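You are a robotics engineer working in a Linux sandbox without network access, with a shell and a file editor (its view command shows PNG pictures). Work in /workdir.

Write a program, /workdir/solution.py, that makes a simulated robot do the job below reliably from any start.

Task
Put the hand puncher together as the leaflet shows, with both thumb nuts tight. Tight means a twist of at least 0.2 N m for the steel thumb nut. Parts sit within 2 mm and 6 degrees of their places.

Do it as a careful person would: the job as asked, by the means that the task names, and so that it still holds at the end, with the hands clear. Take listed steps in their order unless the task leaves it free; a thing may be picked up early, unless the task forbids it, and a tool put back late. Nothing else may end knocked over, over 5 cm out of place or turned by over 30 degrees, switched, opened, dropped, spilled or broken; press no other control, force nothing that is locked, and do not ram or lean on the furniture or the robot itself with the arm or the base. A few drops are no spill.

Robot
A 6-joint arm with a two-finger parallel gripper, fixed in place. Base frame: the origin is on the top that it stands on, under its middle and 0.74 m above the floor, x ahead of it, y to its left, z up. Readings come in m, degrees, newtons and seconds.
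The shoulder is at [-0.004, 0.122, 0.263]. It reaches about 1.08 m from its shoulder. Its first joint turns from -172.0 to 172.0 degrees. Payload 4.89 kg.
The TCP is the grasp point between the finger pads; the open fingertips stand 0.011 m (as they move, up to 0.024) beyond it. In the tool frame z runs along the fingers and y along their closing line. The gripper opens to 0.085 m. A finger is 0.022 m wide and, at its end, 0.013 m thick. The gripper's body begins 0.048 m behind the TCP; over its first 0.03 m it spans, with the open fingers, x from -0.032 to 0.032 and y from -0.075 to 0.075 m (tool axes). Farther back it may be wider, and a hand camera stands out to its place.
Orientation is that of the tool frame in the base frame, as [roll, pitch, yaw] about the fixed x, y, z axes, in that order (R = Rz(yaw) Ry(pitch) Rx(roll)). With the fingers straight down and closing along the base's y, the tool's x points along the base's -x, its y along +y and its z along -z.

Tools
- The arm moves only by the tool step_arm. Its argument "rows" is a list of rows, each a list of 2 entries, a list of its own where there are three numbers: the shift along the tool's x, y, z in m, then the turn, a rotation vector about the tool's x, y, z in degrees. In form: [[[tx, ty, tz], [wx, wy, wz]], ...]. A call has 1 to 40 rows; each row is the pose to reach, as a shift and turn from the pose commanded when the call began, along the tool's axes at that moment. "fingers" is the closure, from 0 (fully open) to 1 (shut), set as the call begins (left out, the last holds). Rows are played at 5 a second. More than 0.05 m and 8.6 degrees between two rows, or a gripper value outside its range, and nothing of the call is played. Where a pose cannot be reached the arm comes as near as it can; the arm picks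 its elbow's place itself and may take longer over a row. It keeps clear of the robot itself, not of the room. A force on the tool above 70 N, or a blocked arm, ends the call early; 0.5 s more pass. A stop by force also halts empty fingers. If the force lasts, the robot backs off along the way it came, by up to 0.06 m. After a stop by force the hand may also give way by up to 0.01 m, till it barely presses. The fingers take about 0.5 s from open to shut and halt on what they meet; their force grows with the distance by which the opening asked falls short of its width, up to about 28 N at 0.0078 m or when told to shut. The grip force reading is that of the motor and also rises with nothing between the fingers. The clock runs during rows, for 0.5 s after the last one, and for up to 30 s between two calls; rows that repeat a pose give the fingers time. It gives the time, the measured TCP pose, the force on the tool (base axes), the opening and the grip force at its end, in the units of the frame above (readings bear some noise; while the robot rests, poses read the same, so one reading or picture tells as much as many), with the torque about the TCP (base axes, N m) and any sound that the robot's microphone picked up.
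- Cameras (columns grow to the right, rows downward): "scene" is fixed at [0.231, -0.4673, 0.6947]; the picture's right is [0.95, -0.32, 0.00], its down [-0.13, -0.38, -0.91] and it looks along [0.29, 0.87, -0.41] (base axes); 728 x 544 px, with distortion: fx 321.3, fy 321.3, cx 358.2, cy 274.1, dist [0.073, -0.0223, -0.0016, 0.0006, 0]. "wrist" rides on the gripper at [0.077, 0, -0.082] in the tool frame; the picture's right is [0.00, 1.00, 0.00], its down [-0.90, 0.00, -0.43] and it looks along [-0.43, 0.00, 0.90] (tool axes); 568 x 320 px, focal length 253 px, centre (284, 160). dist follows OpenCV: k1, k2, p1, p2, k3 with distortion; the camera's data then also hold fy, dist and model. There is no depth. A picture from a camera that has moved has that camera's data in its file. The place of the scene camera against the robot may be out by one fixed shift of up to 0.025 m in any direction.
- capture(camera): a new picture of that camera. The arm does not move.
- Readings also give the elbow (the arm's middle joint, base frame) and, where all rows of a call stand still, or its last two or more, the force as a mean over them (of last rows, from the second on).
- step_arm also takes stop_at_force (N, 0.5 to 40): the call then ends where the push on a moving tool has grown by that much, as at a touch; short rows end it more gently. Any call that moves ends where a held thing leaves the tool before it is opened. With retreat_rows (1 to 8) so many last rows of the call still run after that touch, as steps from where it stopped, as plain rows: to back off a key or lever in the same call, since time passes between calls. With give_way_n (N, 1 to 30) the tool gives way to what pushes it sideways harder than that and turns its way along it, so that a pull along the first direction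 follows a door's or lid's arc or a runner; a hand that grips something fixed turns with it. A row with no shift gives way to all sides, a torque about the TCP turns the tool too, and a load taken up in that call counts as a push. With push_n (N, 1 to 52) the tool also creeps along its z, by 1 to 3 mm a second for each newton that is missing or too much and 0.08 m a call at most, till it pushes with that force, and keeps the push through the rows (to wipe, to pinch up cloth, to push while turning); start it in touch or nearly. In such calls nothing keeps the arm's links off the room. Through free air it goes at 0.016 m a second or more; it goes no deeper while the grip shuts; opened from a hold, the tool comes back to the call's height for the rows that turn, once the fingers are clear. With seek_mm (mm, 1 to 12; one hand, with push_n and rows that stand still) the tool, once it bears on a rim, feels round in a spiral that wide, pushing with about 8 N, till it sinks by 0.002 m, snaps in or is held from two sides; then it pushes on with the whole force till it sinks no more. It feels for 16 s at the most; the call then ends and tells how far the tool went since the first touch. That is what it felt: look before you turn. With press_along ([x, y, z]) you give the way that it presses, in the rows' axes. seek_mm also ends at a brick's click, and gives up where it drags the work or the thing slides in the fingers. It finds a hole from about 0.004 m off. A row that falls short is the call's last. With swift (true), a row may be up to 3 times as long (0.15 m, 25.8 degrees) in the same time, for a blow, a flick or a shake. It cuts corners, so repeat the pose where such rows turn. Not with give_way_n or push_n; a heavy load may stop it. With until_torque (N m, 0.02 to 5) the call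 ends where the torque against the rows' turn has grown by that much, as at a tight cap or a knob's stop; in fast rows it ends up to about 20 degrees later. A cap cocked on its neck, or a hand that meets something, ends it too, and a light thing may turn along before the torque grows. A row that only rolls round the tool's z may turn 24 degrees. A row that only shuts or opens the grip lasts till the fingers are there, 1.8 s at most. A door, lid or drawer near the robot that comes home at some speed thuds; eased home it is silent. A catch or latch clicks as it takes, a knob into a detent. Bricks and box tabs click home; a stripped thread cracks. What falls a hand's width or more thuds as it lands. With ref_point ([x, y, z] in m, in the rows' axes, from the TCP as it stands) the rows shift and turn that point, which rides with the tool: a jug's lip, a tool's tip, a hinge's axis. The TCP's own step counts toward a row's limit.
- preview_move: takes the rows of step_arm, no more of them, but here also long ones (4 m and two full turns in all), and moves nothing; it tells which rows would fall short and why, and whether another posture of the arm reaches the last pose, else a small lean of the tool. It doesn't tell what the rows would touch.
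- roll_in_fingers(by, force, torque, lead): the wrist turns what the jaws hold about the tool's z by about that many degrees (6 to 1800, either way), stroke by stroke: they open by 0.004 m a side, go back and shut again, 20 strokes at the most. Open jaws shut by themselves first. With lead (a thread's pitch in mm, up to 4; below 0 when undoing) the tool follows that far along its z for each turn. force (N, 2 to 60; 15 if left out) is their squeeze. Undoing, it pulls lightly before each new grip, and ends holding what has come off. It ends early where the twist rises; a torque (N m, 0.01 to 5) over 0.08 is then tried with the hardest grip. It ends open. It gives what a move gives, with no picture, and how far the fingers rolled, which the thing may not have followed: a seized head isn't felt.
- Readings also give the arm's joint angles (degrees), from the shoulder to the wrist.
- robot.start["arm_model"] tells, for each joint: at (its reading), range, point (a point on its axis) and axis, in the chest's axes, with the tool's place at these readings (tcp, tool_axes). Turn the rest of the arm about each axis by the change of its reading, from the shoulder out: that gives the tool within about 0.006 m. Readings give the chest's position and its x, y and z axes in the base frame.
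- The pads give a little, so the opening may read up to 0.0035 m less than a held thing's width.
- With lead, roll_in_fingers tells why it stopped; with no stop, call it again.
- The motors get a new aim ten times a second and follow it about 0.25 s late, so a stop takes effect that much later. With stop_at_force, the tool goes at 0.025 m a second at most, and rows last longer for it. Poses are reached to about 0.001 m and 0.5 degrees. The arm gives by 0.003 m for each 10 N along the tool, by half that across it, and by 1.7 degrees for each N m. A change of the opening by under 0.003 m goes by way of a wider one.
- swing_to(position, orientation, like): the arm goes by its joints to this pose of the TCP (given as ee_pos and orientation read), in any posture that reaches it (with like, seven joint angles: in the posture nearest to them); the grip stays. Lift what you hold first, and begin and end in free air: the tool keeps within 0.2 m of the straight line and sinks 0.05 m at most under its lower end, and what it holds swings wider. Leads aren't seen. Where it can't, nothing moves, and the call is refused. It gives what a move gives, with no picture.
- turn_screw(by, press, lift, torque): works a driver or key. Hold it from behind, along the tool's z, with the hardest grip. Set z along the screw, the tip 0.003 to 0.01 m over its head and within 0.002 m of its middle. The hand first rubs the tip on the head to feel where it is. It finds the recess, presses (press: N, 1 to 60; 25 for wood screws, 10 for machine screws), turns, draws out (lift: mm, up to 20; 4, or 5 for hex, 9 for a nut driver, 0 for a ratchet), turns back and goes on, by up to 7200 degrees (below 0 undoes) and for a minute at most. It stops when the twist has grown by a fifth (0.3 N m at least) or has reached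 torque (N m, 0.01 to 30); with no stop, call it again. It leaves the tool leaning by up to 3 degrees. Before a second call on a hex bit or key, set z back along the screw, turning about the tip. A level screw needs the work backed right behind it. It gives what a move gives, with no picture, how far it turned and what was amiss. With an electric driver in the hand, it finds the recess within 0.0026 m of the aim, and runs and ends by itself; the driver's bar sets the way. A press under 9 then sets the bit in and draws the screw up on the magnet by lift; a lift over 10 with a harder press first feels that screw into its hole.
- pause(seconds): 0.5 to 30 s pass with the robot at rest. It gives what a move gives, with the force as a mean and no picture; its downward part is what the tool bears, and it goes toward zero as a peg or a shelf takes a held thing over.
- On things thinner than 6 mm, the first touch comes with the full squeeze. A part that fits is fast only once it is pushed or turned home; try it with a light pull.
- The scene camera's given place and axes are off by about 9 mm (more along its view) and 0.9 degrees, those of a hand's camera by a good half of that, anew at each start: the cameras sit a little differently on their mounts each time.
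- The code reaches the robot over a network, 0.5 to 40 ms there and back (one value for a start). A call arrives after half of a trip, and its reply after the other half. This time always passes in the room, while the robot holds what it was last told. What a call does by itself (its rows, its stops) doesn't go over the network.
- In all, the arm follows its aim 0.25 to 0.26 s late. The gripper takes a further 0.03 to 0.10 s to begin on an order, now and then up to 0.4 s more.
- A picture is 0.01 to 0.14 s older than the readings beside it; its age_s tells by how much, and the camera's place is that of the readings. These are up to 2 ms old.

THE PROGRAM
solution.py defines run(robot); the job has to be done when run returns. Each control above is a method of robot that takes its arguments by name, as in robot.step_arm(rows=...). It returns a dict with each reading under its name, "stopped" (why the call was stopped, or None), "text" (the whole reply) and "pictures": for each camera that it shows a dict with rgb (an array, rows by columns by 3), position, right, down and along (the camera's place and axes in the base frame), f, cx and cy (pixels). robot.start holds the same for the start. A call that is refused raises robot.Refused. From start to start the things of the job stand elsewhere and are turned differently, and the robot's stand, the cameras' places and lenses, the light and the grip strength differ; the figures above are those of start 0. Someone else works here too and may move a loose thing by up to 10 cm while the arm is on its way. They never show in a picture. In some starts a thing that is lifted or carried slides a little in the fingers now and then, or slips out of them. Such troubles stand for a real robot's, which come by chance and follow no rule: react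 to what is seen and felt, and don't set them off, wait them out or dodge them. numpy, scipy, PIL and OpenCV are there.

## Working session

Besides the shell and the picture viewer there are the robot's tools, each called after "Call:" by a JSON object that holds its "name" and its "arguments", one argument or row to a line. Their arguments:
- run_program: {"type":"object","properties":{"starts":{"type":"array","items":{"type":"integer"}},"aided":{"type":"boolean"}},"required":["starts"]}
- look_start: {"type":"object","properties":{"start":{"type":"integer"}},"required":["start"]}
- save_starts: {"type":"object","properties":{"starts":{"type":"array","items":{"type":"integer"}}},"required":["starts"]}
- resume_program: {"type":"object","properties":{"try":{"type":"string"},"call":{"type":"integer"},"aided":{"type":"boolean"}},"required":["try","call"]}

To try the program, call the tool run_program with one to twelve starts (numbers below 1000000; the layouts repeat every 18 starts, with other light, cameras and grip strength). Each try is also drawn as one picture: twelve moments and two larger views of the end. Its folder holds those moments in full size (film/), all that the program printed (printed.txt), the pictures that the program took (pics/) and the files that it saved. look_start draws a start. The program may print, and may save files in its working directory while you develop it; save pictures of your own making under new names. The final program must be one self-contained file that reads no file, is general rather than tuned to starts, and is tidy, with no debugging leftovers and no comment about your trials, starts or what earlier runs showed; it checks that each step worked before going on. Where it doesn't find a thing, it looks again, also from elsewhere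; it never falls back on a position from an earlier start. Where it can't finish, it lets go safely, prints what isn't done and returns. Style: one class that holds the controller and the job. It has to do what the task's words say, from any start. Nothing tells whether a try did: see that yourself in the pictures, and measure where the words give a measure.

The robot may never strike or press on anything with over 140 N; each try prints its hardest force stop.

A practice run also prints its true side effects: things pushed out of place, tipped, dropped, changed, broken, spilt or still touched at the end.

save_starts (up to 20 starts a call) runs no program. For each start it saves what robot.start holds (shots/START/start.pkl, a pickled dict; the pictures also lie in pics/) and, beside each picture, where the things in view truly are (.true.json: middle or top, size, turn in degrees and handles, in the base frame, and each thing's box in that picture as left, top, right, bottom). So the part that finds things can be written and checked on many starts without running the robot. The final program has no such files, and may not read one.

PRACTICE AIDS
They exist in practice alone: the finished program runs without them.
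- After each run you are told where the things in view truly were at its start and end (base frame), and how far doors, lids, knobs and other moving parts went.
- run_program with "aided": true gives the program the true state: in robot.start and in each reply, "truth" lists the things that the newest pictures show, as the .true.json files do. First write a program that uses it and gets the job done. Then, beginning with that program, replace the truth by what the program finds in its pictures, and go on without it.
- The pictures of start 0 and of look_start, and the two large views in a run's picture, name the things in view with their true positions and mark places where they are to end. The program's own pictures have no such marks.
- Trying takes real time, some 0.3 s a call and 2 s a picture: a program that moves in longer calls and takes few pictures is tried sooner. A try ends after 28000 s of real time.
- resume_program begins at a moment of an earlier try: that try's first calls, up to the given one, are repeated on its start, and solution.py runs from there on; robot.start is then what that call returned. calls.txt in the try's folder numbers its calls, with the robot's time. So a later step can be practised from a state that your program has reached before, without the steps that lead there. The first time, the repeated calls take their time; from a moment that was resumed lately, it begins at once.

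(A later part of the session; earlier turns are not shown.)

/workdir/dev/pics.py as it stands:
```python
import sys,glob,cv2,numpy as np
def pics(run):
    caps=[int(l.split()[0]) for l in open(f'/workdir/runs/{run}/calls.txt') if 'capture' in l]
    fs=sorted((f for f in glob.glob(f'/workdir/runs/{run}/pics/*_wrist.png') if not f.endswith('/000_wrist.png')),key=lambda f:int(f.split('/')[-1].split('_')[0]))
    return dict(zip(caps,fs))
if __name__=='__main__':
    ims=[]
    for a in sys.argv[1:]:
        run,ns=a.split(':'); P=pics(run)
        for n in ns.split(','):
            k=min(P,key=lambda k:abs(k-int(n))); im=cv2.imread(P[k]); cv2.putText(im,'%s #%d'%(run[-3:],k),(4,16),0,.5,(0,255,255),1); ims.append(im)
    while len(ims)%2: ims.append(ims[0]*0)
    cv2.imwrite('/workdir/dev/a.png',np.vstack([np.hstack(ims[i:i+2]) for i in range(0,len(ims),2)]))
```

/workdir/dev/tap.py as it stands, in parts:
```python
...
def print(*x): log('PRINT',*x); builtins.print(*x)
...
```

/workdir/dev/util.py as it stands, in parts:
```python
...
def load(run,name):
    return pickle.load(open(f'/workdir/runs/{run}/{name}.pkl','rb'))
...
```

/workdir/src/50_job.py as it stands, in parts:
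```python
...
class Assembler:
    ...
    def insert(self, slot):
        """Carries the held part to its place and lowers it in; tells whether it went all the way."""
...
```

View /workdir/dev/a.png

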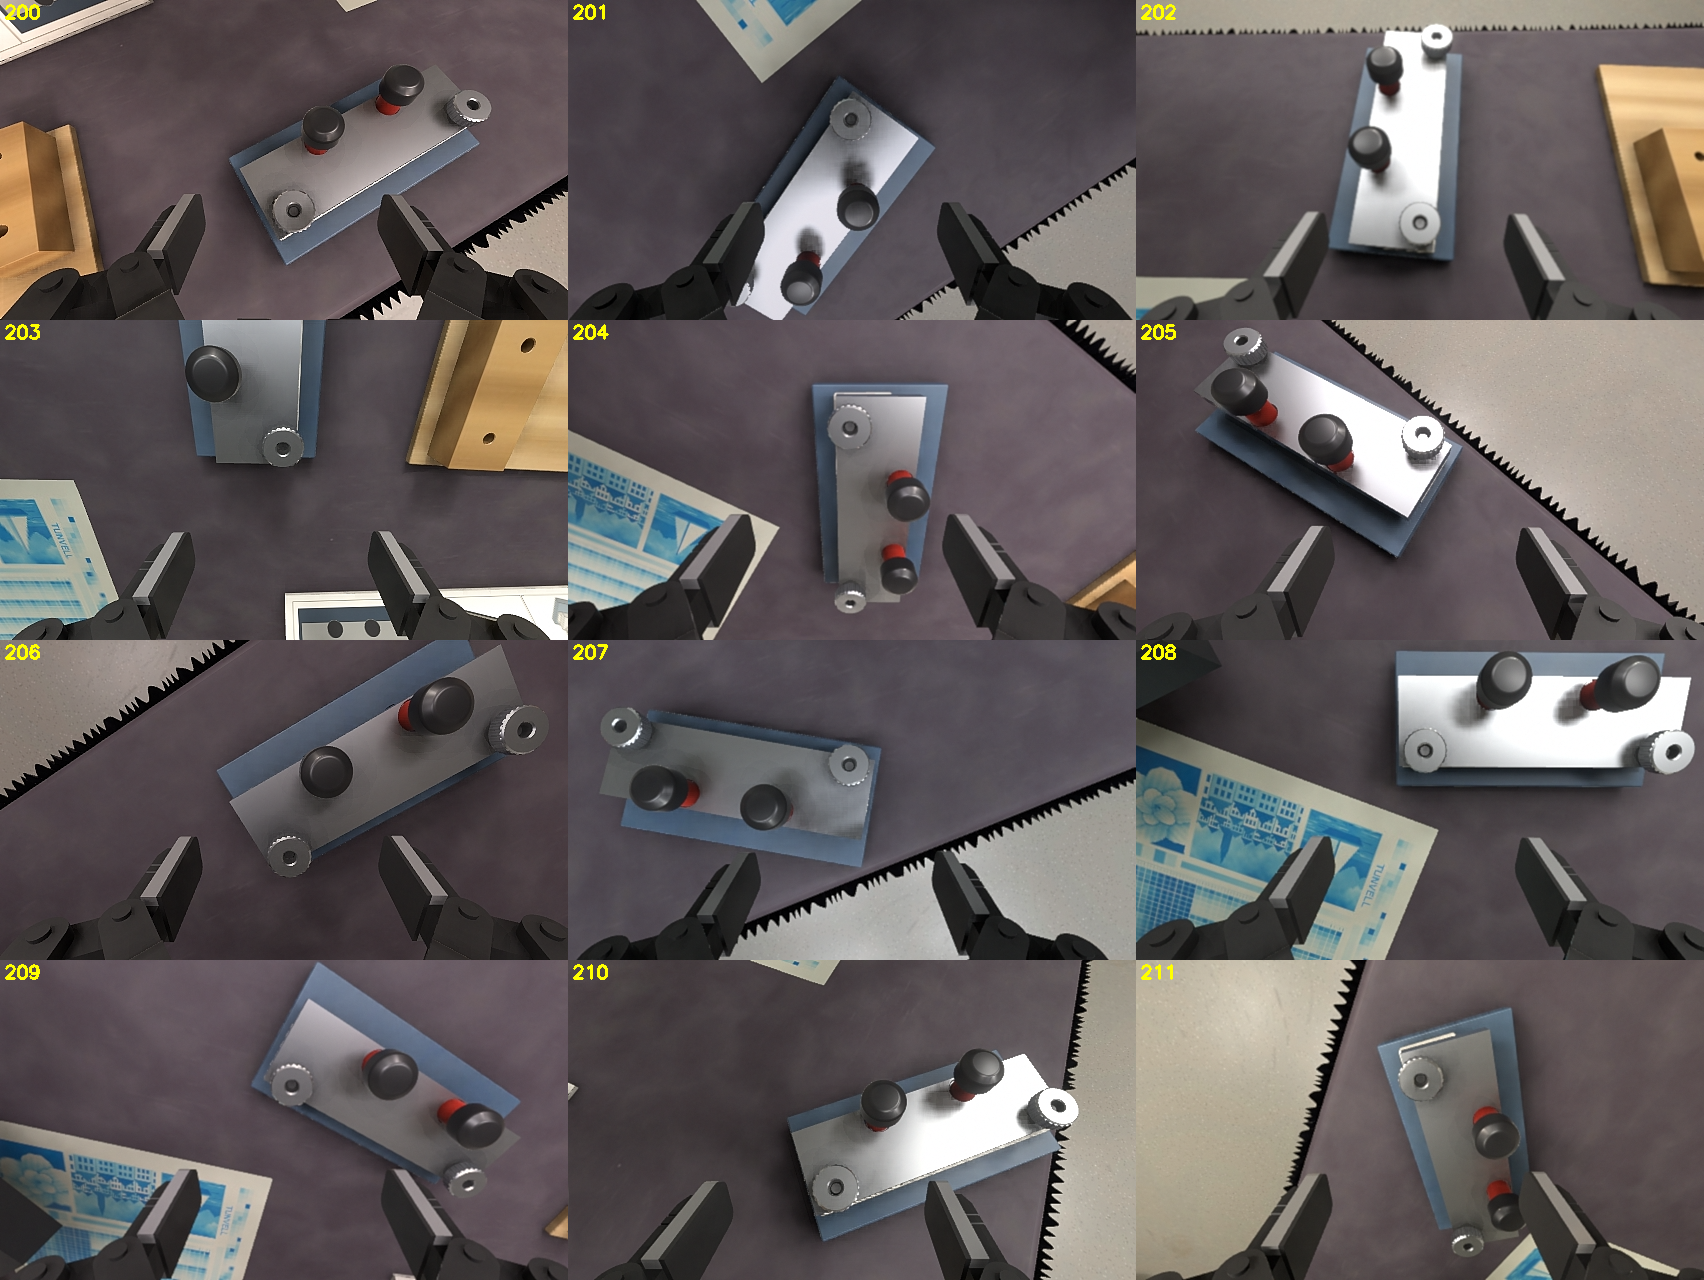

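Call:
{"name": "run_program", "arguments": {
  "starts": [212,213,214,215,216,217,218,219,220,221,222,223]
}}

```text
start 212: the program ran to its end; ended at 1341 s after 501 calls; force stops 0; side effects: none; picture: runs/053_start212/film.png
truly, at the start (base frame, m): hand punch base middle [0.545, 0.132, 0.027], turned -155.0 degrees; stop strip middle [1.061, 0.194, 0.014], turned 166.0 degrees; guide bar middle [0.93, 0.039, 0.016], turned 180.0 degrees; punch die middle [0.717, 0.19, 0.011], turned -92.0 degrees; rubber spring middle [1.078, 0.03, 0.01], turned -34.0 degrees; punch pin middle [0.842, -0.029, 0.024], turned 173.0 degrees; punch die middle [0.763, -0.017, 0.009], turned -5.0 degrees; rubber spring middle [0.597, 0.014, 0.01], turned -158.0 degrees; punch pin middle [0.639, 0.015, 0.024], turned -92.0 degrees; steel thumb nut middle [0.891, 0.225, 0.009], turned -97.0 degrees; steel thumb nut middle [0.813, 0.173, 0.017], turned -55.0 degrees
truly, at the end (base frame, m): hand punch base middle [0.544, 0.133, 0.027], turned -156.0 degrees; guide bar middle [0.545, 0.129, 0.038], turned -156.0 degrees; punch die middle [0.568, 0.16, 0.02], turned -39.0 degrees; rubber spring middle [0.506, 0.131, 0.052], turned -28.0 degrees; punch pin middle [0.507, 0.132, 0.056], turned 178.0 degrees; punch die middle [0.506, 0.132, 0.02], turned 2.0 degrees; rubber spring middle [0.568, 0.159, 0.052], turned -138.0 degrees; punch pin middle [0.568, 0.159, 0.056], turned -66.0 degrees; steel thumb nut middle [0.481, 0.081, 0.052], turned -131.0 degrees; steel thumb nut middle [0.624, 0.145, 0.052], turned -72.0 degrees
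truly, parts that move: plate cleaner flip lid turns from 0 (shut) to 140 (open) degrees: 125 at the start, 125 to 125 on the way, 125 at the end
Setback: the die is not between the fingers.
The hand puncher is assembled and both nuts are tight.

start 213: the program ran to its end; ended at 1618 s after 664 calls; force stops 0; side effects: none; picture: runs/053_start213/film.png
truly, at the start (base frame, m): hand punch base middle [0.616, 0.027, 0.027], turned -93.0 degrees; stop strip middle [1.091, 0.145, 0.012], turned -150.0 degrees; guide bar middle [0.93, -0.011, 0.016], turned 180.0 degrees; punch die middle [0.974, -0.095, 0.009], turned -154.0 degrees; rubber spring middle [0.703, 0.162, 0.01], turned -71.0 degrees; punch pin middle [0.926, 0.123, 0.033], turned 86.0 degrees; punch die middle [0.823, 0.046, 0.018], turned -1.0 degrees; rubber spring middle [0.7, 0.081, 0.01], turned -136.0 degrees; punch pin middle [0.525, 0.036, 0.024], turned 109.0 degrees; steel thumb nut middle [0.787, 0.18, 0.008], turned 20.0 degrees; steel thumb nut middle [0.701, 0.022, 0.008], turned -178.0 degrees; plate cleaner cap middle [0.55, -0.42, 0.231], turned -165.0 degrees; plate cleaner flip lid middle [0.558, -0.449, 0.254], turned to 125.0 degrees (shut 0.0, open 140.0); plate cleaner bottle middle [0.55, -0.42, 0.119], turned -165.0 degrees; leaflet middle [0.856, -0.305, 0.133], turned 171.0 degrees; large printing plate middle [0.276, -0.306, 0.0], turned -180.0 degrees
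truly, at the end (base frame, m): hand punch base middle [0.614, 0.027, 0.027], turned -93.0 degrees; stop strip middle [0.627, 0.026, 0.024], turned -93.0 degrees; guide bar middle [0.617, 0.027, 0.038], turned -93.0 degrees; rubber spring middle [0.597, -0.007, 0.052], turned -79.0 degrees; punch pin middle [0.597, -0.006, 0.056], turned 71.0 degrees; rubber spring middle [0.6, 0.062, 0.052], turned -129.0 degrees; punch pin middle [0.6, 0.062, 0.056], turned 116.0 degrees; steel thumb nut middle [0.631, -0.052, 0.052], turned 13.0 degrees; steel thumb nut middle [0.64, 0.104, 0.052], turned 162.0 degrees
truly, parts that move: plate cleaner flip lid turns from 0 (shut) to 140 (open) degrees: 125 at the start, 125 to 125 on the way, 125 at the end
Setback: the die is not where it was.
Setback: the nut is no longer in the fingers.
Setback: the nut is no longer in the fingers.
Setback: the nut is no longer in the fingers.
The hand puncher is assembled and both nuts are tight.

start 214: the program ran to its end; ended at 1316 s after 520 calls; force stops 0; side effects: none; picture: runs/053_start214/film.png
truly, at the start (base frame, m): hand punch base middle [0.597, -0.198, 0.027], turned 24.0 degrees; stop strip middle [0.907, -0.499, 0.016], turned 136.0 degrees; guide bar middle [0.88, -0.625, 0.016], turned 165.0 degrees; punch die middle [0.8, -0.369, 0.018], turned 123.0 degrees; rubber spring middle [0.722, -0.242, 0.01], turned 177.0 degrees; punch pin middle [0.742, -0.446, 0.035], turned 136.0 degrees; punch die middle [0.782, -0.469, 0.018], turned -129.0 degrees; rubber spring middle [0.728, -0.551, 0.01], turned -48.0 degrees; punch pin middle [0.615, -0.465, 0.024], turned 42.0 degrees; steel thumb nut middle [0.853, -0.32, 0.017], turned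 -95.0 degrees; steel thumb nut middle [0.68, -0.407, 0.008], turned -179.0 degrees; plate cleaner bottle middle [0.269, -0.58, 0.119], turned 150.0 degrees; large printing plate middle [0.155, -0.305, 0.0], turned 135.0 degrees
truly, at the end (base frame, m): hand punch base middle [0.596, -0.197, 0.027], turned 24.0 degrees; stop strip middle [0.591, -0.185, 0.024], turned 24.0 degrees; guide bar middle [0.595, -0.195, 0.038], turned 24.0 degrees; rubber spring middle [0.571, -0.225, 0.052], turned 162.0 degrees; punch pin middle [0.633, -0.197, 0.056], turned 139.0 degrees; rubber spring middle [0.633, -0.197, 0.052], turned -23.0 degrees; punch pin middle [0.57, -0.225, 0.056], turned 121.0 degrees; steel thumb nut middle [0.659, -0.145, 0.052], turned -58.0 degrees; steel thumb nut middle [0.516, -0.208, 0.052], turned 161.0 degrees
Setback: the die does not sit in its place.
Setback: the pin is not where it was.
The hand puncher is assembled and both nuts are tight.

start 215: the program ran to its end; ended at 1098 s after 398 calls; force stops 0; side effects: none; picture: runs/053_start215/film.png
truly, at the start (base frame, m): hand punch base middle [0.501, 0.112, 0.027], turned 130.0 degrees; stop strip middle [1.074, 0.167, 0.013], turned 42.0 degrees; guide bar middle [0.93, 0.039, 0.016], turned 180.0 degrees; punch die middle [0.9, -0.033, 0.009], turned 97.0 degrees; rubber spring middle [0.799, 0.168, 0.019], turned -75.0 degrees; punch pin middle [0.958, -0.054, 0.024], turned 45.0 degrees; punch die middle [0.616, -0.067, 0.009], turned -123.0 degrees; rubber spring middle [0.819, 0.228, 0.01], turned 2.0 degrees; punch pin middle [0.742, 0.14, 0.033], turned -25.0 degrees; steel thumb nut middle [0.668, 0.0, 0.008], turned 132.0 degrees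; steel thumb nut middle [0.665, 0.198, 0.008], turned -26.0 degrees; plate cleaner bottle middle [0.55, -0.37, 0.119], turned -165.0 degrees; large printing plate middle [0.276, -0.256, 0.0], turned -180.0 degrees
truly, at the end (base frame, m): hand punch base middle [0.498, 0.112, 0.027], turned 130.0 degrees; stop strip middle [0.488, 0.104, 0.024], turned 130.0 degrees; guide bar middle [0.496, 0.11, 0.038], turned 131.0 degrees; punch pin middle [0.487, 0.148, 0.056], turned 56.0 degrees; punch pin middle [0.532, 0.096, 0.056], turned -35.0 degrees; steel thumb nut middle [0.431, 0.157, 0.052], turned 165.0 degrees; steel thumb nut middle [0.532, 0.038, 0.052], turned -3.0 degrees; plate cleaner cap middle [0.55, -0.37, 0.231], turned -165.0 degrees
truly, parts that move: plate cleaner flip lid turns from 0 (shut) to 140 (open) degrees: 125 at the start, 125 to 125 on the way, 125 at the end
The hand puncher is assembled and both nuts are tight.

start 216: the program ran to its end; ended at 2922 s after 1445 calls; force stops 0; side effects: hp pin1 on the floor; picture: runs/053_start216/film.png
truly, at the start (base frame, m): hand punch base middle [0.455, 0.092, 0.027], turned 171.0 degrees; stop strip middle [0.936, 0.106, 0.016], turned 177.0 degrees; guide bar middle [0.974, -0.001, 0.016], turned 162.0 degrees; punch die middle [0.801, -0.056, 0.009], turned -116.0 degrees; rubber spring middle [0.584, -0.001, 0.01], turned -10.0 degrees; punch pin middle [0.955, 0.212, 0.024], turned -128.0 degrees; punch die middle [1.091, 0.12, 0.009], turned -179.0 degrees; rubber spring middle [0.669, 0.118, 0.01], turned -77.0 degrees; punch pin middle [0.833, 0.208, 0.016], turned 176.0 degrees; steel thumb nut middle [0.692, -0.003, 0.008], turned 80.0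 degrees; steel thumb nut middle [0.616, 0.134, 0.008], turned 78.0 degrees
truly, at the end (base frame, m): hand punch base middle [0.454, 0.092, 0.027], turned 171.0 degrees; stop strip middle [0.452, 0.08, 0.024], turned 170.0 degrees; guide bar middle [0.455, 0.09, 0.038], turned 171.0 degrees; rubber spring middle [0.491, 0.102, 0.052], turned 60.0 degrees; punch pin middle [0.491, 0.103, 0.056], turned -138.0 degrees; rubber spring middle [0.424, 0.113, 0.052], turned -64.0 degrees; steel thumb nut middle [0.374, 0.083, 0.052], turned 61.0 degrees; steel thumb nut middle [0.528, 0.058, 0.052], turned 42.0 degrees
truly, parts that move: plate cleaner flip lid turns from 0 (shut) to 140 (open) degrees: 125 at the start, 125 to 125 on the way, 125 at the end
Setback: the strip is no longer in the fingers.
Setback: the spring is no longer in the fingers.
Setback: the spring is not where it was.
Setback: the pin is no longer in the fingers.
Setback: the pin is no longer in the fingers.
Setback: the pin is not where it was.
Setback: no loose pin was found.
Setback: the pin is not where it was.
Setback: the pin is not where it was.
Setback: the pin is not where it was.
Setback: the pin is not where it was.
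Setback: no loose pin was found.
Setback: no loose pin was found.
Not done: fit a pin.

start 217: the program ran to its end; ended at 1236 s after 638 calls; force stops 0; side effects: none; picture: runs/053_start217/film.png
truly, at the start (base frame, m): hand punch base middle [0.49, 0.054, 0.027], turned 173.0 degrees; stop strip middle [0.997, 0.085, 0.015], turned -38.0 degrees; guide bar middle [0.934, -0.113, 0.014], turned 153.0 degrees; punch die middle [0.791, -0.079, 0.018], turned 62.0 degrees; rubber spring middle [0.78, -0.13, 0.01], turned 40.0 degrees; punch pin middle [0.527, -0.077, 0.024], turned 56.0 degrees; punch die middle [0.869, 0.126, 0.009], turned -144.0 degrees; rubber spring middle [0.612, -0.14, 0.01], turned 113.0 degrees; punch pin middle [0.65, -0.04, 0.014], turned -93.0 degrees; steel thumb nut middle [0.666, -0.105, 0.008], turned 69.0 degrees; steel thumb nut middle [0.793, 0.069, 0.017], turned -82.0 degrees; plate cleaner cap middle [0.5, -0.47, 0.231], turned -165.0 degrees; plate cleaner flip lid middle [0.508, -0.499, 0.254], turned to 125.0 degrees (shut 0.0, open 140.0); plate cleaner bottle middle [0.5, -0.47, 0.119], turned -165.0 degrees; leaflet middle [0.793, -0.325, 0.133], turned -174.0 degrees
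truly, at the end (base frame, m): hand punch base middle [0.49, 0.054, 0.027], turned 173.0 degrees; stop strip middle [0.738, -0.041, 0.043], turned -49.0 degrees; guide bar middle [0.934, -0.113, 0.014], turned 153.0 degrees; punch die middle [0.526, 0.064, 0.02], turned 74.0 degrees; rubber spring middle [0.78, -0.13, 0.01], turned 40.0 degrees; punch pin middle [0.47, -0.074, 0.015], turned 90.0 degrees; punch die middle [0.459, 0.073, 0.02], turned -150.0 degrees; rubber spring middle [0.612, -0.14, 0.01], turned 113.0 degrees; punch pin middle [0.65, -0.04, 0.014], turned -93.0 degrees; steel thumb nut middle [0.666, -0.105, 0.008], turned 69.0 degrees; steel thumb nut middle [0.793, 0.069, 0.017], turned -82.0 degrees; plate cleaner cap middle [0.5, -0.47, 0.231], turned -165.0 degrees; plate cleaner flip lid middle [0.508, -0.499, 0.254], turned to 125.0 degrees (shut 0.0, open 140.0); plate cleaner bottle middle [0.5, -0.47, 0.119], turned -165.0 degrees
truly, parts that move: plate cleaner flip lid turns from 0 (shut) to 140 (open) degrees: 125 at the start, 125 to 125 on the way, 125 at the end
Setback: the strip is no longer in the fingers.
Setback: the strip is not where it was.
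Setback: the strip is not where it was.
Setback: the pin is not where it was.
Setback: the strip cannot be grasped as it lies.
Setback: the strip is not where it was.
Setback: the fingers did not close on the strip.
Not done: fit a strip, fit a bar, fit a nut, fit a nut, fit a spring, fit a spring, fit a pin, fit a pin, tighten a nut, tighten a nut.

start 218: the program ran to its end; ended at 1321 s after 448 calls; force stops 0; side effects: none; picture: runs/053_start218/film.png
truly, at the start (base frame, m): hand punch base middle [0.541, -0.181, 0.027], turned -40.0 degrees; stop strip middle [0.902, -0.59, 0.014], turned 135.0 degrees; guide bar middle [0.756, -0.559, 0.016], turned 135.0 degrees; punch die middle [0.744, -0.627, 0.009], turned -57.0 degrees; rubber spring middle [0.601, -0.418, 0.01], turned 167.0 degrees; punch pin middle [0.556, -0.448, 0.024], turned 158.0 degrees; punch die middle [0.646, -0.318, 0.009], turned 143.0 degrees; rubber spring middle [0.825, -0.489, 0.019], turned -92.0 degrees; punch pin middle [0.924, -0.497, 0.033], turned 89.0 degrees; steel thumb nut middle [0.584, -0.334, 0.008], turned 81.0 degrees; steel thumb nut middle [0.696, -0.242, 0.008], turned -34.0 degrees
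truly, at the end (base frame, m): hand punch base middle [0.54, -0.181, 0.027], turned -40.0 degrees; stop strip middle [0.548, -0.171, 0.024], turned -40.0 degrees; guide bar middle [0.542, -0.179, 0.038], turned -40.0 degrees; punch die middle [0.556, -0.215, 0.02], turned -53.0 degrees; rubber spring middle [0.505, -0.171, 0.052], turned -175.0 degrees; punch pin middle [0.556, -0.215, 0.056], turned 178.0 degrees; punch die middle [0.504, -0.17, 0.02], turned 123.0 degrees; rubber spring middle [0.556, -0.215, 0.052], turned -92.0 degrees; punch pin middle [0.504, -0.171, 0.056], turned 120.0 degrees; steel thumb nut middle [0.494, -0.114, 0.052], turned 158.0 degrees; steel thumb nut middle [0.613, -0.214, 0.052], turned -1.0 degrees
The hand puncher is assembled and both nuts are tight.

start 219: the program ran to its end; ended at 1459 s after 574 calls; force stops 0; side effects: none; picture: runs/053_start219/film.png
truly, at the start (base frame, m): hand punch base middle [0.445, 0.005, 0.027], turned -162.0 degrees; stop strip middle [0.93, 0.017, 0.016], turned 180.0 degrees; guide bar middle [0.965, -0.087, 0.016], turned 175.0 degrees; punch die middle [0.928, 0.065, 0.018], turned -64.0 degrees; rubber spring middle [0.739, 0.126, 0.01], turned -54.0 degrees; punch pin middle [0.906, 0.127, 0.024], turned 117.0 degrees; punch die middle [1.113, 0.048, 0.009], turned -151.0 degrees; rubber spring middle [0.64, 0.124, 0.01], turned -109.0 degrees; punch pin middle [0.636, -0.094, 0.024], turned -41.0 degrees; steel thumb nut middle [0.642, -0.006, 0.008], turned 168.0 degrees; steel thumb nut middle [0.762, -0.144, 0.008], turned -23.0 degrees
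truly, at the end (base frame, m): hand punch base middle [0.442, 0.008, 0.027], turned -163.0 degrees; stop strip middle [0.446, -0.004, 0.024], turned -163.0 degrees; guide bar middle [0.444, 0.005, 0.038], turned -163.0 degrees; rubber spring middle [0.407, 0.012, 0.052], turned -75.0 degrees; punch pin middle [0.406, 0.012, 0.056], turned 94.0 degrees; rubber spring middle [0.471, 0.032, 0.052], turned -131.0 degrees; punch pin middle [0.472, 0.032, 0.056], turned -23.0 degrees; steel thumb nut middle [0.523, 0.01, 0.052], turned 140.0 degrees; steel thumb nut middle [0.374, -0.036, 0.052], turned -58.0 degrees
truly, parts that move: plate cleaner flip lid turns from 0 (shut) to 140 (open) degrees: 125 at the start, 125 to 125 on the way, 125 at the end
Setback: the die is no longer in the fingers.
Setback: the strip is no longer in the fingers.
The hand puncher is assembled and both nuts are tight.

start 220: the program ran to its end; ended at 1087 s after 392 calls; force stops 0; side effects: none; picture: runs/053_start220/film.png
truly, at the start (base frame, m): hand punch base middle [0.493, 0.013, 0.027], turned -94.0 degrees; stop strip middle [0.88, 0.004, 0.016], turned 178.0 degrees; guide bar middle [0.985, -0.077, 0.016], turned 178.0 degrees; punch die middle [0.765, -0.207, 0.009], turned 43.0 degrees; rubber spring middle [0.797, -0.053, 0.019], turned 84.0 degrees; punch pin middle [0.792, 0.061, 0.033], turned 130.0 degrees; punch die middle [0.676, 0.121, 0.009], turned 46.0 degrees; rubber spring middle [1.027, 0.075, 0.01], turned -103.0 degrees; punch pin middle [0.65, -0.052, 0.024], turned 14.0 degrees; steel thumb nut middle [0.797, -0.149, 0.008], turned 170.0 degrees; steel thumb nut middle [0.623, -0.117, 0.008], turned -34.0 degrees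; plate cleaner cap middle [0.5, -0.47, 0.231], turned -165.0 degrees; plate cleaner flip lid middle [0.508, -0.499, 0.254], turned to 125.0 degrees (shut 0.0, open 140.0); plate cleaner bottle middle [0.5, -0.47, 0.119], turned -165.0 degrees; large printing plate middle [0.226, -0.356, 0.0], turned -180.0 degrees
truly, at the end (base frame, m): hand punch base middle [0.489, 0.015, 0.027], turned -92.0 degrees; stop strip middle [0.502, 0.016, 0.025], turned -92.0 degrees; guide bar middle [0.492, 0.016, 0.038], turned -92.0 degrees; rubber spring middle [0.473, -0.017, 0.052], turned 75.0 degrees; punch pin middle [0.472, -0.017, 0.056], turned 118.0 degrees; rubber spring middle [0.475, 0.051, 0.052], turned -89.0 degrees; punch pin middle [0.475, 0.051, 0.056], turned 23.0 degrees; steel thumb nut middle [0.508, -0.063, 0.052], turned -125.0 degrees; steel thumb nut middle [0.514, 0.093, 0.052], turned -39.0 degrees
truly, parts that move: plate cleaner flip lid turns from 0 (shut) to 140 (open) degrees: 125 at the start, 125 to 125 on the way, 125 at the end
The hand puncher is assembled and both nuts are tight.

start 221: the program ran to its end; ended at 1079 s after 391 calls; force stops 0; side effects: none; picture: runs/053_start221/film.png
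truly, at the start (base frame, m): hand punch base middle [0.546, 0.025, 0.027], turned -90.0 degrees; stop strip middle [1.054, 0.067, 0.012], turned -173.0 degrees; guide bar middle [0.929, -0.124, 0.012], turned -9.0 degrees; punch die middle [0.804, -0.114, 0.009], turned 95.0 degrees; rubber spring middle [0.866, 0.052, 0.019], turned 155.0 degrees; punch pin middle [0.776, -0.04, 0.033], turned -70.0 degrees; punch die middle [0.971, 0.009, 0.018], turned 83.0 degrees; rubber spring middle [0.836, -0.02, 0.019], turned 111.0 degrees; punch pin middle [0.639, -0.077, 0.024], turned 161.0 degrees; steel thumb nut middle [0.792, 0.052, 0.017], turned 72.0 degrees; steel thumb nut middle [0.911, -0.031, 0.017], turned 111.0 degrees; plate cleaner flip lid middle [0.508, -0.499, 0.254], turned to 125.0 degrees (shut 0.0, open 140.0); plate cleaner cap middle [0.5, -0.47, 0.231], turned -165.0 degrees; plate cleaner bottle middle [0.5, -0.47, 0.119], turned -165.0 degrees; large printing plate middle [0.226, -0.356, 0.0], turned -180.0 degrees; leaflet middle [0.79, -0.338, 0.133], turned -177.0 degrees
truly, at the end (base frame, m): hand punch base middle [0.543, 0.026, 0.027], turned -90.0 degrees; stop strip middle [0.555, 0.025, 0.024], turned -90.0 degrees; guide bar middle [0.546, 0.025, 0.038], turned -89.0 degrees; rubber spring middle [0.528, -0.009, 0.052], turned 143.0 degrees; punch pin middle [0.529, -0.008, 0.056], turned -80.0 degrees; rubber spring middle [0.527, 0.059, 0.052], turned 120.0 degrees; punch pin middle [0.527, 0.059, 0.056], turned 171.0 degrees; steel thumb nut middle [0.564, 0.104, 0.052], turned 58.0 degrees; steel thumb nut middle [0.565, -0.052, 0.052], turned 133.0 degrees
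truly, parts that move: plate cleaner flip lid turns from 0 (shut) to 140 (open) degrees: 125 at the start, 125 to 125 on the way, 125 at the end
The hand puncher is assembled and both nuts are tight.

start 222: the program ran to its end; ended at 1309 s after 522 calls; force stops 0; side effects: none; picture: runs/053_start222/film.png
truly, at the start (base frame, m): hand punch base middle [0.486, -0.025, 0.027], turned 122.0 degrees; stop strip middle [0.953, 0.035, 0.016], turned -178.0 degrees; guide bar middle [0.955, -0.043, 0.016], turned -178.0 degrees; punch die middle [0.908, -0.141, 0.009], turned -157.0 degrees; rubber spring middle [0.724, 0.053, 0.01], turned -43.0 degrees; punch pin middle [0.7, 0.105, 0.024], turned 149.0 degrees; punch die middle [1.101, 0.108, 0.009], turned -56.0 degrees; rubber spring middle [0.61, 0.088, 0.01], turned -105.0 degrees; punch pin middle [0.768, -0.117, 0.024], turned -179.0 degrees; steel thumb nut middle [0.642, 0.041, 0.008], turned -144.0 degrees; steel thumb nut middle [0.853, -0.154, 0.008], turned -90.0 degrees
truly, at the end (base frame, m): hand punch base middle [0.483, -0.025, 0.027], turned 121.0 degrees; stop strip middle [0.473, -0.032, 0.024], turned 121.0 degrees; guide bar middle [0.481, -0.027, 0.038], turned 122.0 degrees; rubber spring middle [0.478, 0.011, 0.052], turned -61.0 degrees; punch pin middle [0.514, -0.047, 0.056], turned 166.0 degrees; rubber spring middle [0.514, -0.046, 0.052], turned -126.0 degrees; punch pin middle [0.478, 0.011, 0.056], turned -177.0 degrees; steel thumb nut middle [0.505, -0.104, 0.052], turned -153.0 degrees; steel thumb nut middle [0.424, 0.03, 0.052], turned -59.0 degrees; plate cleaner cap middle [0.55, -0.47, 0.231], turned -165.0 degrees; plate cleaner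 flip lid middle [0.558, -0.499, 0.254], turned to 125.0 degrees (shut 0.0, open 140.0)
truly, parts that move: plate cleaner flip lid turns from 0 (shut) to 140 (open) degrees: 125 at the start, 125 to 125 on the way, 125 at the end
Setback: the strip is no longer in the fingers.
Setback: something near the spring has been moved.
The hand puncher is assembled and both nuts are tight.

start 223: the program ran to its end; ended at 1388 s after 551 calls; force stops 0; side effects: none; picture: runs/053_start223/film.png
truly, at the start (base frame, m): hand punch base middle [0.484, 0.069, 0.027], turned 16.0 degrees; stop strip middle [0.986, -0.139, 0.007], turned -178.0 degrees; guide bar middle [0.936, -0.038, 0.016], turned 176.0 degrees; punch die middle [0.742, 0.058, 0.012], turned -110.0 degrees; rubber spring middle [0.912, 0.034, 0.019], turned -71.0 degrees; punch pin middle [0.662, -0.028, 0.024], turned -137.0 degrees; punch die middle [1.113, 0.061, 0.009], turned -83.0 degrees; rubber spring middle [0.591, -0.144, 0.01], turned 102.0 degrees; punch pin middle [0.54, -0.05, 0.024], turned -72.0 degrees; steel thumb nut middle [0.719, -0.044, 0.008], turned -156.0 degrees; steel thumb nut middle [0.834, -0.126, 0.008], turned 2.0 degrees; plate cleaner cap middle [0.55, -0.47, 0.231], turned -165.0 degrees; plate cleaner flip lid middle [0.558, -0.499, 0.254], turned to 125.0 degrees (shut 0.0, open 140.0); plate cleaner bottle middle [0.55, -0.47, 0.119], turned -165.0 degrees; leaflet middle [0.821, -0.295, 0.133], turned 177.0 degrees; large printing plate middle [0.276, -0.356, 0.0], turned -180.0 degrees
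truly, at the end (base frame, m): hand punch base middle [0.482, 0.071, 0.027], turned 15.0 degrees; stop strip middle [0.479, 0.082, 0.024], turned 16.0 degrees; guide bar middle [0.481, 0.074, 0.038], turned 15.0 degrees; rubber spring middle [0.518, 0.066, 0.052], turned -65.0 degrees; punch pin middle [0.519, 0.066, 0.056], turned -122.0 degrees; rubber spring middle [0.453, 0.048, 0.052], turned 118.0 degrees; punch pin middle [0.453, 0.048, 0.056], turned -58.0 degrees; steel thumb nut middle [0.401, 0.071, 0.052], turned -18.0 degrees; steel thumb nut middle [0.552, 0.113, 0.052], turned 53.0 degrees
truly, parts that move: plate cleaner flip lid turns from 0 (shut) to 140 (open) degrees: 125 at the start, 125 to 125 on the way, 125 at the end
Setback: the strip is no longer in the fingers.
Setback: the nut is no longer in the fingers.
The hand puncher is assembled and both nuts are tight.
```

```bash
cd /workdir; cmp solution.py dev/sol_052.py && echo same; for s in 216 217; do echo == $s; grep -v "step_arm$\|capture$" runs/053_start$s/calls.txt | cut -c1-170 | head -40; ls runs/053_start$s/pics | wc -l; done; ls runs/053_start217/pics | head -8; cat runs/053_start217/pics/$(ls runs/053_start217/pics | grep wrist.json | sed -n 5p) | head -50
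```

```text
same
== 216
276 643.1 s roll_in_fingers
277 719.3 s roll_in_fingers
306 832.0 s roll_in_fingers
307 908.5 s roll_in_fingers
323 941.7 s roll_in_fingers
324 952.9 s roll_in_fingers
340 985.4 s roll_in_fingers
341 994.3 s roll_in_fingers
342 1005.1 s roll_in_fingers
1206
== 217
570
000_scene.json
000_scene.png
000_wrist.json
000_wrist.png
006_wrist.json
006_wrist.png
008_wrist.json
008_wrist.png
{"position": [0.5119, 0.0813, 0.1728], "right": [0.7684, -0.6399, -0.0007], "down": [-0.5775, -0.6939, 0.4303], "along": [-0.2759, -0.3302, -0.9027], "f": 252.8, "cx": 284.0, "cy": 160.0, "age_s": 0.028}
```

View /workdir/runs/053_start217/film.png

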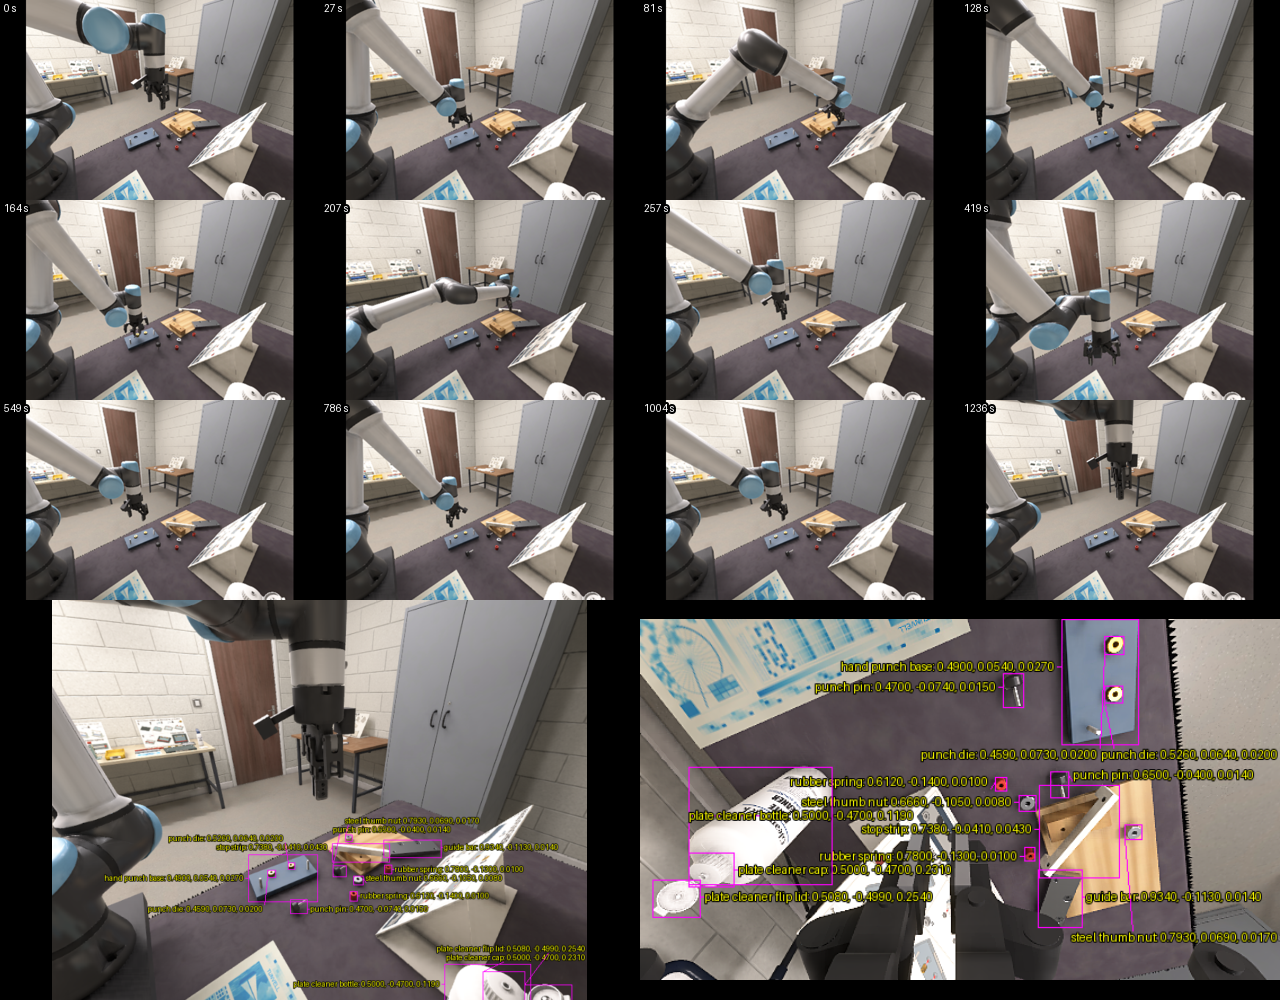

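```bash
cd /workdir; awk '{c[NR]=$0} /capture/{printf "%s ", $1}' runs/053_start217/calls.txt | cut -c1-900; echo; python3 - <<'E'
import glob,json,sys
sys.path.insert(0,'dev')
from pics import pics
P=pics('053_start217')
for k,f in P.items():
    j=json.load(open(f[:-3]+'json'))
    if 85<k<260 or k>600: print(k,[round(x,2) for x in j['position']],end='; ')
E
python3 dev/pics.py 053_start217:622,624,626,628,630,634
```

```text
5 7 9 11 13 15 17 19 21 23 25 27 29 31 33 35 37 43 45 48 56 58 60 62 64 70 72 76 84 86 88 90 92 94 100 102 108 110 112 114 116 118 120 122 124 127 129 131 133 135 137 139 141 143 145 147 149 151 153 156 158 160 162 164 166 168 171 173 175 177 179 181 183 185 187 189 194 196 198 200 202 204 206 208 210 213 215 217 219 221 223 225 227 229 231 233 235 237 239 242 244 246 248 250 252 254 257 259 261 263 265 267 269 271 273 275 280 282 284 286 288 290 292 294 296 299 301 303 305 307 309 311 313 315 317 319 321 323 325 328 330 332 334 336 338 340 343 345 347 349 351 353 355 357 359 361 363 365 367 372 374 376 378 380 382 384 386 388 391 393 395 397 399 401 403 405 407 409 411 413 415 417 420 422 424 426 428 430 432 435 437 439 441 443 445 447 449 451 453 455 458 460 462 464 466 468 470 472 474 477 479 481 483 485 487 489 491 493 495 497 499 501 503 506 508 510 512 514 516 518 521 523 525 527 5

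86 [0.53, 0.1, 0.17]; 88 [1.0, 0.08, 0.21]; 90 [0.92, 0.14, 0.19]; 92 [0.99, -0.01, 0.19]; 94 [0.82, 0.01, 0.32]; 100 [1.05, 0.06, 0.13]; 102 [1.05, 0.06, 0.13]; 108 [0.34, 0.04, 0.48]; 110 [0.52, 0.06, 0.48]; 112 [0.74, 0.08, 0.48]; 114 [0.44, 0.03, 0.19]; 116 [0.53, -0.03, 0.17]; 118 [0.44, 0.03, 0.18]; 120 [0.54, 0.08, 0.17]; 122 [0.56, 0.03, 0.18]; 124 [0.59, 0.11, 0.17]; 127 [0.31, 0.08, 0.27]; 129 [0.42, 0.06, 0.27]; 131 [0.52, 0.05, 0.27]; 133 [0.63, 0.04, 0.27]; 135 [0.75, 0.02, 0.27]; 137 [0.85, 0.01, 0.27]; 139 [0.89, 0.0, 0.24]; 141 [0.43, 0.07, 0.26]; 143 [0.54, 0.06, 0.27]; 145 [0.65, 0.04, 0.27]; 147 [0.75, 0.03, 0.27]; 149 [0.86, 0.02, 0.27]; 151 [0.97, 0.01, 0.27]; 153 [0.98, -0.05, 0.25]; 156 [0.51, -0.02, 0.25]; 158 [0.54, 0.04, 0.27]; 160 [0.65, 0.02, 0.27]; 162 [0.75, 0.01, 0.27]; 164 [0.86, -0.0, 0.27]; 166 [0.91, 0.09, 0.22]; 168 [0.98, 0.03, 0.24]; 171 [0.34, 0.0, 0.27]; 173 [0.45, -0.01, 0.27]; 175 [0.56, -0.02, 0.27]; 177 [0.67, -0.04, 0.27]; 179 [0.77, -0.05, 0.27]; 181 [0.88, -0.06, 0.27]; 183 [0.9, -0.01, 0.24]; 185 [0.35, -0.21, 0.21]; 187 [0.34, -0.33, 0.16]; 189 [0.46, -0.26, 0.16]; 194 [0.34, 0.04, 0.48]; 196 [0.52, 0.06, 0.48]; 198 [0.74, 0.08, 0.48]; 200 [0.44, 0.03, 0.18]; 202 [0.53, -0.03, 0.17]; 204 [0.44, 0.03, 0.18]; 206 [0.54, 0.08, 0.17]; 208 [0.55, 0.03, 0.18]; 210 [0.59, 0.11, 0.17]; 213 [0.31, 0.08, 0.27]; 215 [0.42, 0.06, 0.27]; 217 [0.52, 0.05, 0.27]; 219 [0.64, 0.03, 0.27]; 221 [0.74, 0.02, 0.27]; 223 [0.85, 0.01, 0.27]; 225 [0.89, 0.0, 0.24]; 227 [0.43, 0.07, 0.27]; 229 [0.54, 0.06, 0.27]; 231 [0.65, 0.04, 0.27]; 233 [0.76, 0.03, 0.27]; 235 [0.86, 0.02, 0.27]; 237 [0.97, 0.01, 0.27]; 239 [0.97, -0.05, 0.24]; 242 [0.43, 0.05, 0.27]; 244 [0.54, 0.04, 0.27]; 246 [0.65, 0.02, 0.27]; 248 [0.75, 0.01, 0.27]; 250 [0.86, -0.0, 0.27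]; 252 [0.91, 0.1, 0.22]; 254 [0.98, 0.03, 0.25]; 257 [0.34, 0.0, 0.27]; 259 [0.45, -0.01, 0.27]; 602 [0.91, 0.09, 0.22]; 604 [0.99, 0.03, 0.25]; 607 [0.34, 0.0, 0.27]; 609 [0.45, -0.01, 0.27]; 611 [0.56, -0.03, 0.26]; 613 [0.67, -0.04, 0.27]; 615 [0.77, -0.05, 0.27]; 617 [0.88, -0.07, 0.27]; 619 [0.9, -0.01, 0.25]; 621 [0.3, -0.21, 0.18]; 623 [0.32, -0.07, 0.17]; 625 [0.22, -0.2, 0.18]; 627 [0.37, -0.03, 0.32]; 633 [0.29, -0.13, 0.12]; 638 [0.4, -0.15, 0.48]; 
```

View /workdir/dev/a.png

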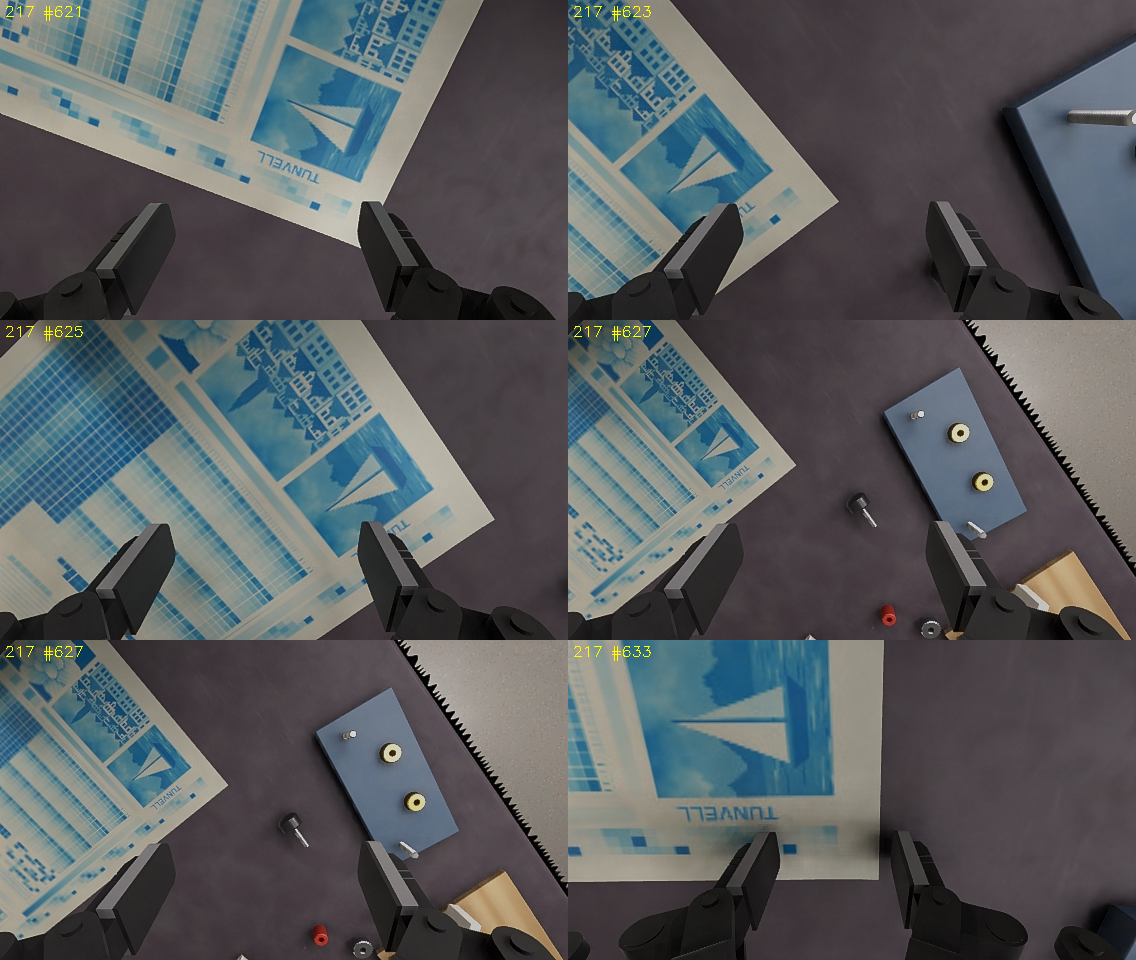

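View /workdir/runs/053_start216/film.png

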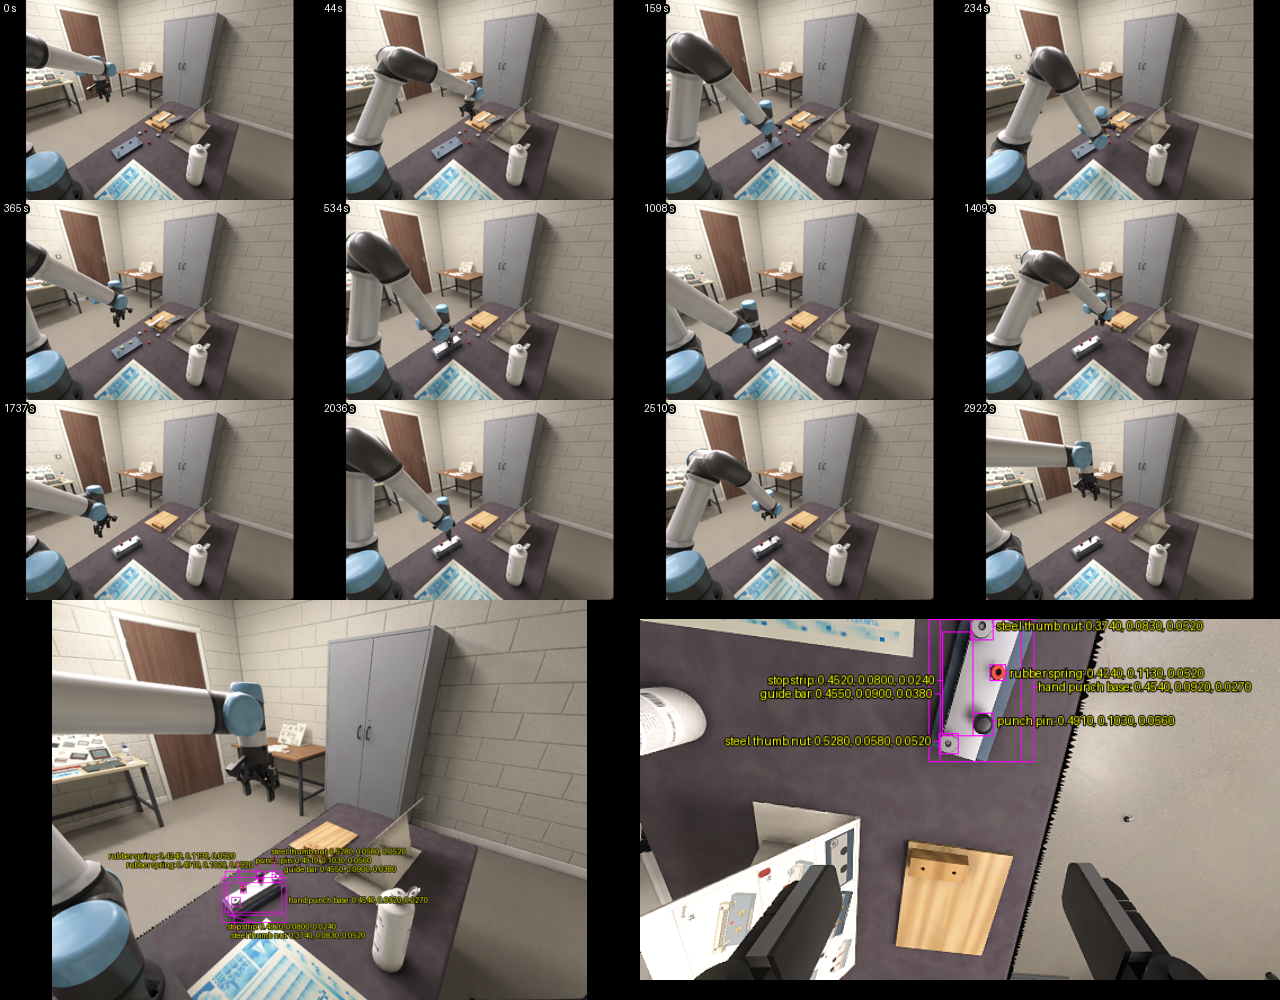

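```bash
cd /workdir; python3 dev/pics.py 053_start217:135,147,149,162,164,179; cp dev/a.png dev/b.png; python3 - <<'E'
import glob,json,sys
sys.path.insert(0,'dev')
from pics import pics
P=pics('053_start216'); last=0
for k,f in P.items():
    j=json.load(open(f[:-3]+'json'))
    if 560<k<900 and (j['position'][2]<.15 or j['position'][2]>.4): print(k,[round(x,2) for x in j['position']],end='; ')
E
```

```text
566 [0.34, 0.07, 0.48]; 568 [0.51, 0.1, 0.48]; 570 [0.73, 0.15, 0.48]; 656 [0.68, 0.15, 0.14]; 664 [0.72, 0.17, 0.11]; 666 [0.72, 0.17, 0.11]; 675 [0.58, 0.11, 0.14]; 683 [0.72, 0.22, 0.03]; 685 [0.72, 0.22, 0.03]; 696 [0.34, 0.07, 0.48]; 698 [0.51, 0.11, 0.48]; 700 [0.73, 0.15, 0.48]; 784 [0.59, 0.21, 0.14]; 786 [0.7, 0.24, 0.14]; 791 [0.34, 0.07, 0.48]; 793 [0.51, 0.1, 0.48]; 795 [0.73, 0.15, 0.48]; 889 [0.88, 0.25, 0.13]; 891 [0.88, 0.25, 0.13]; 
```

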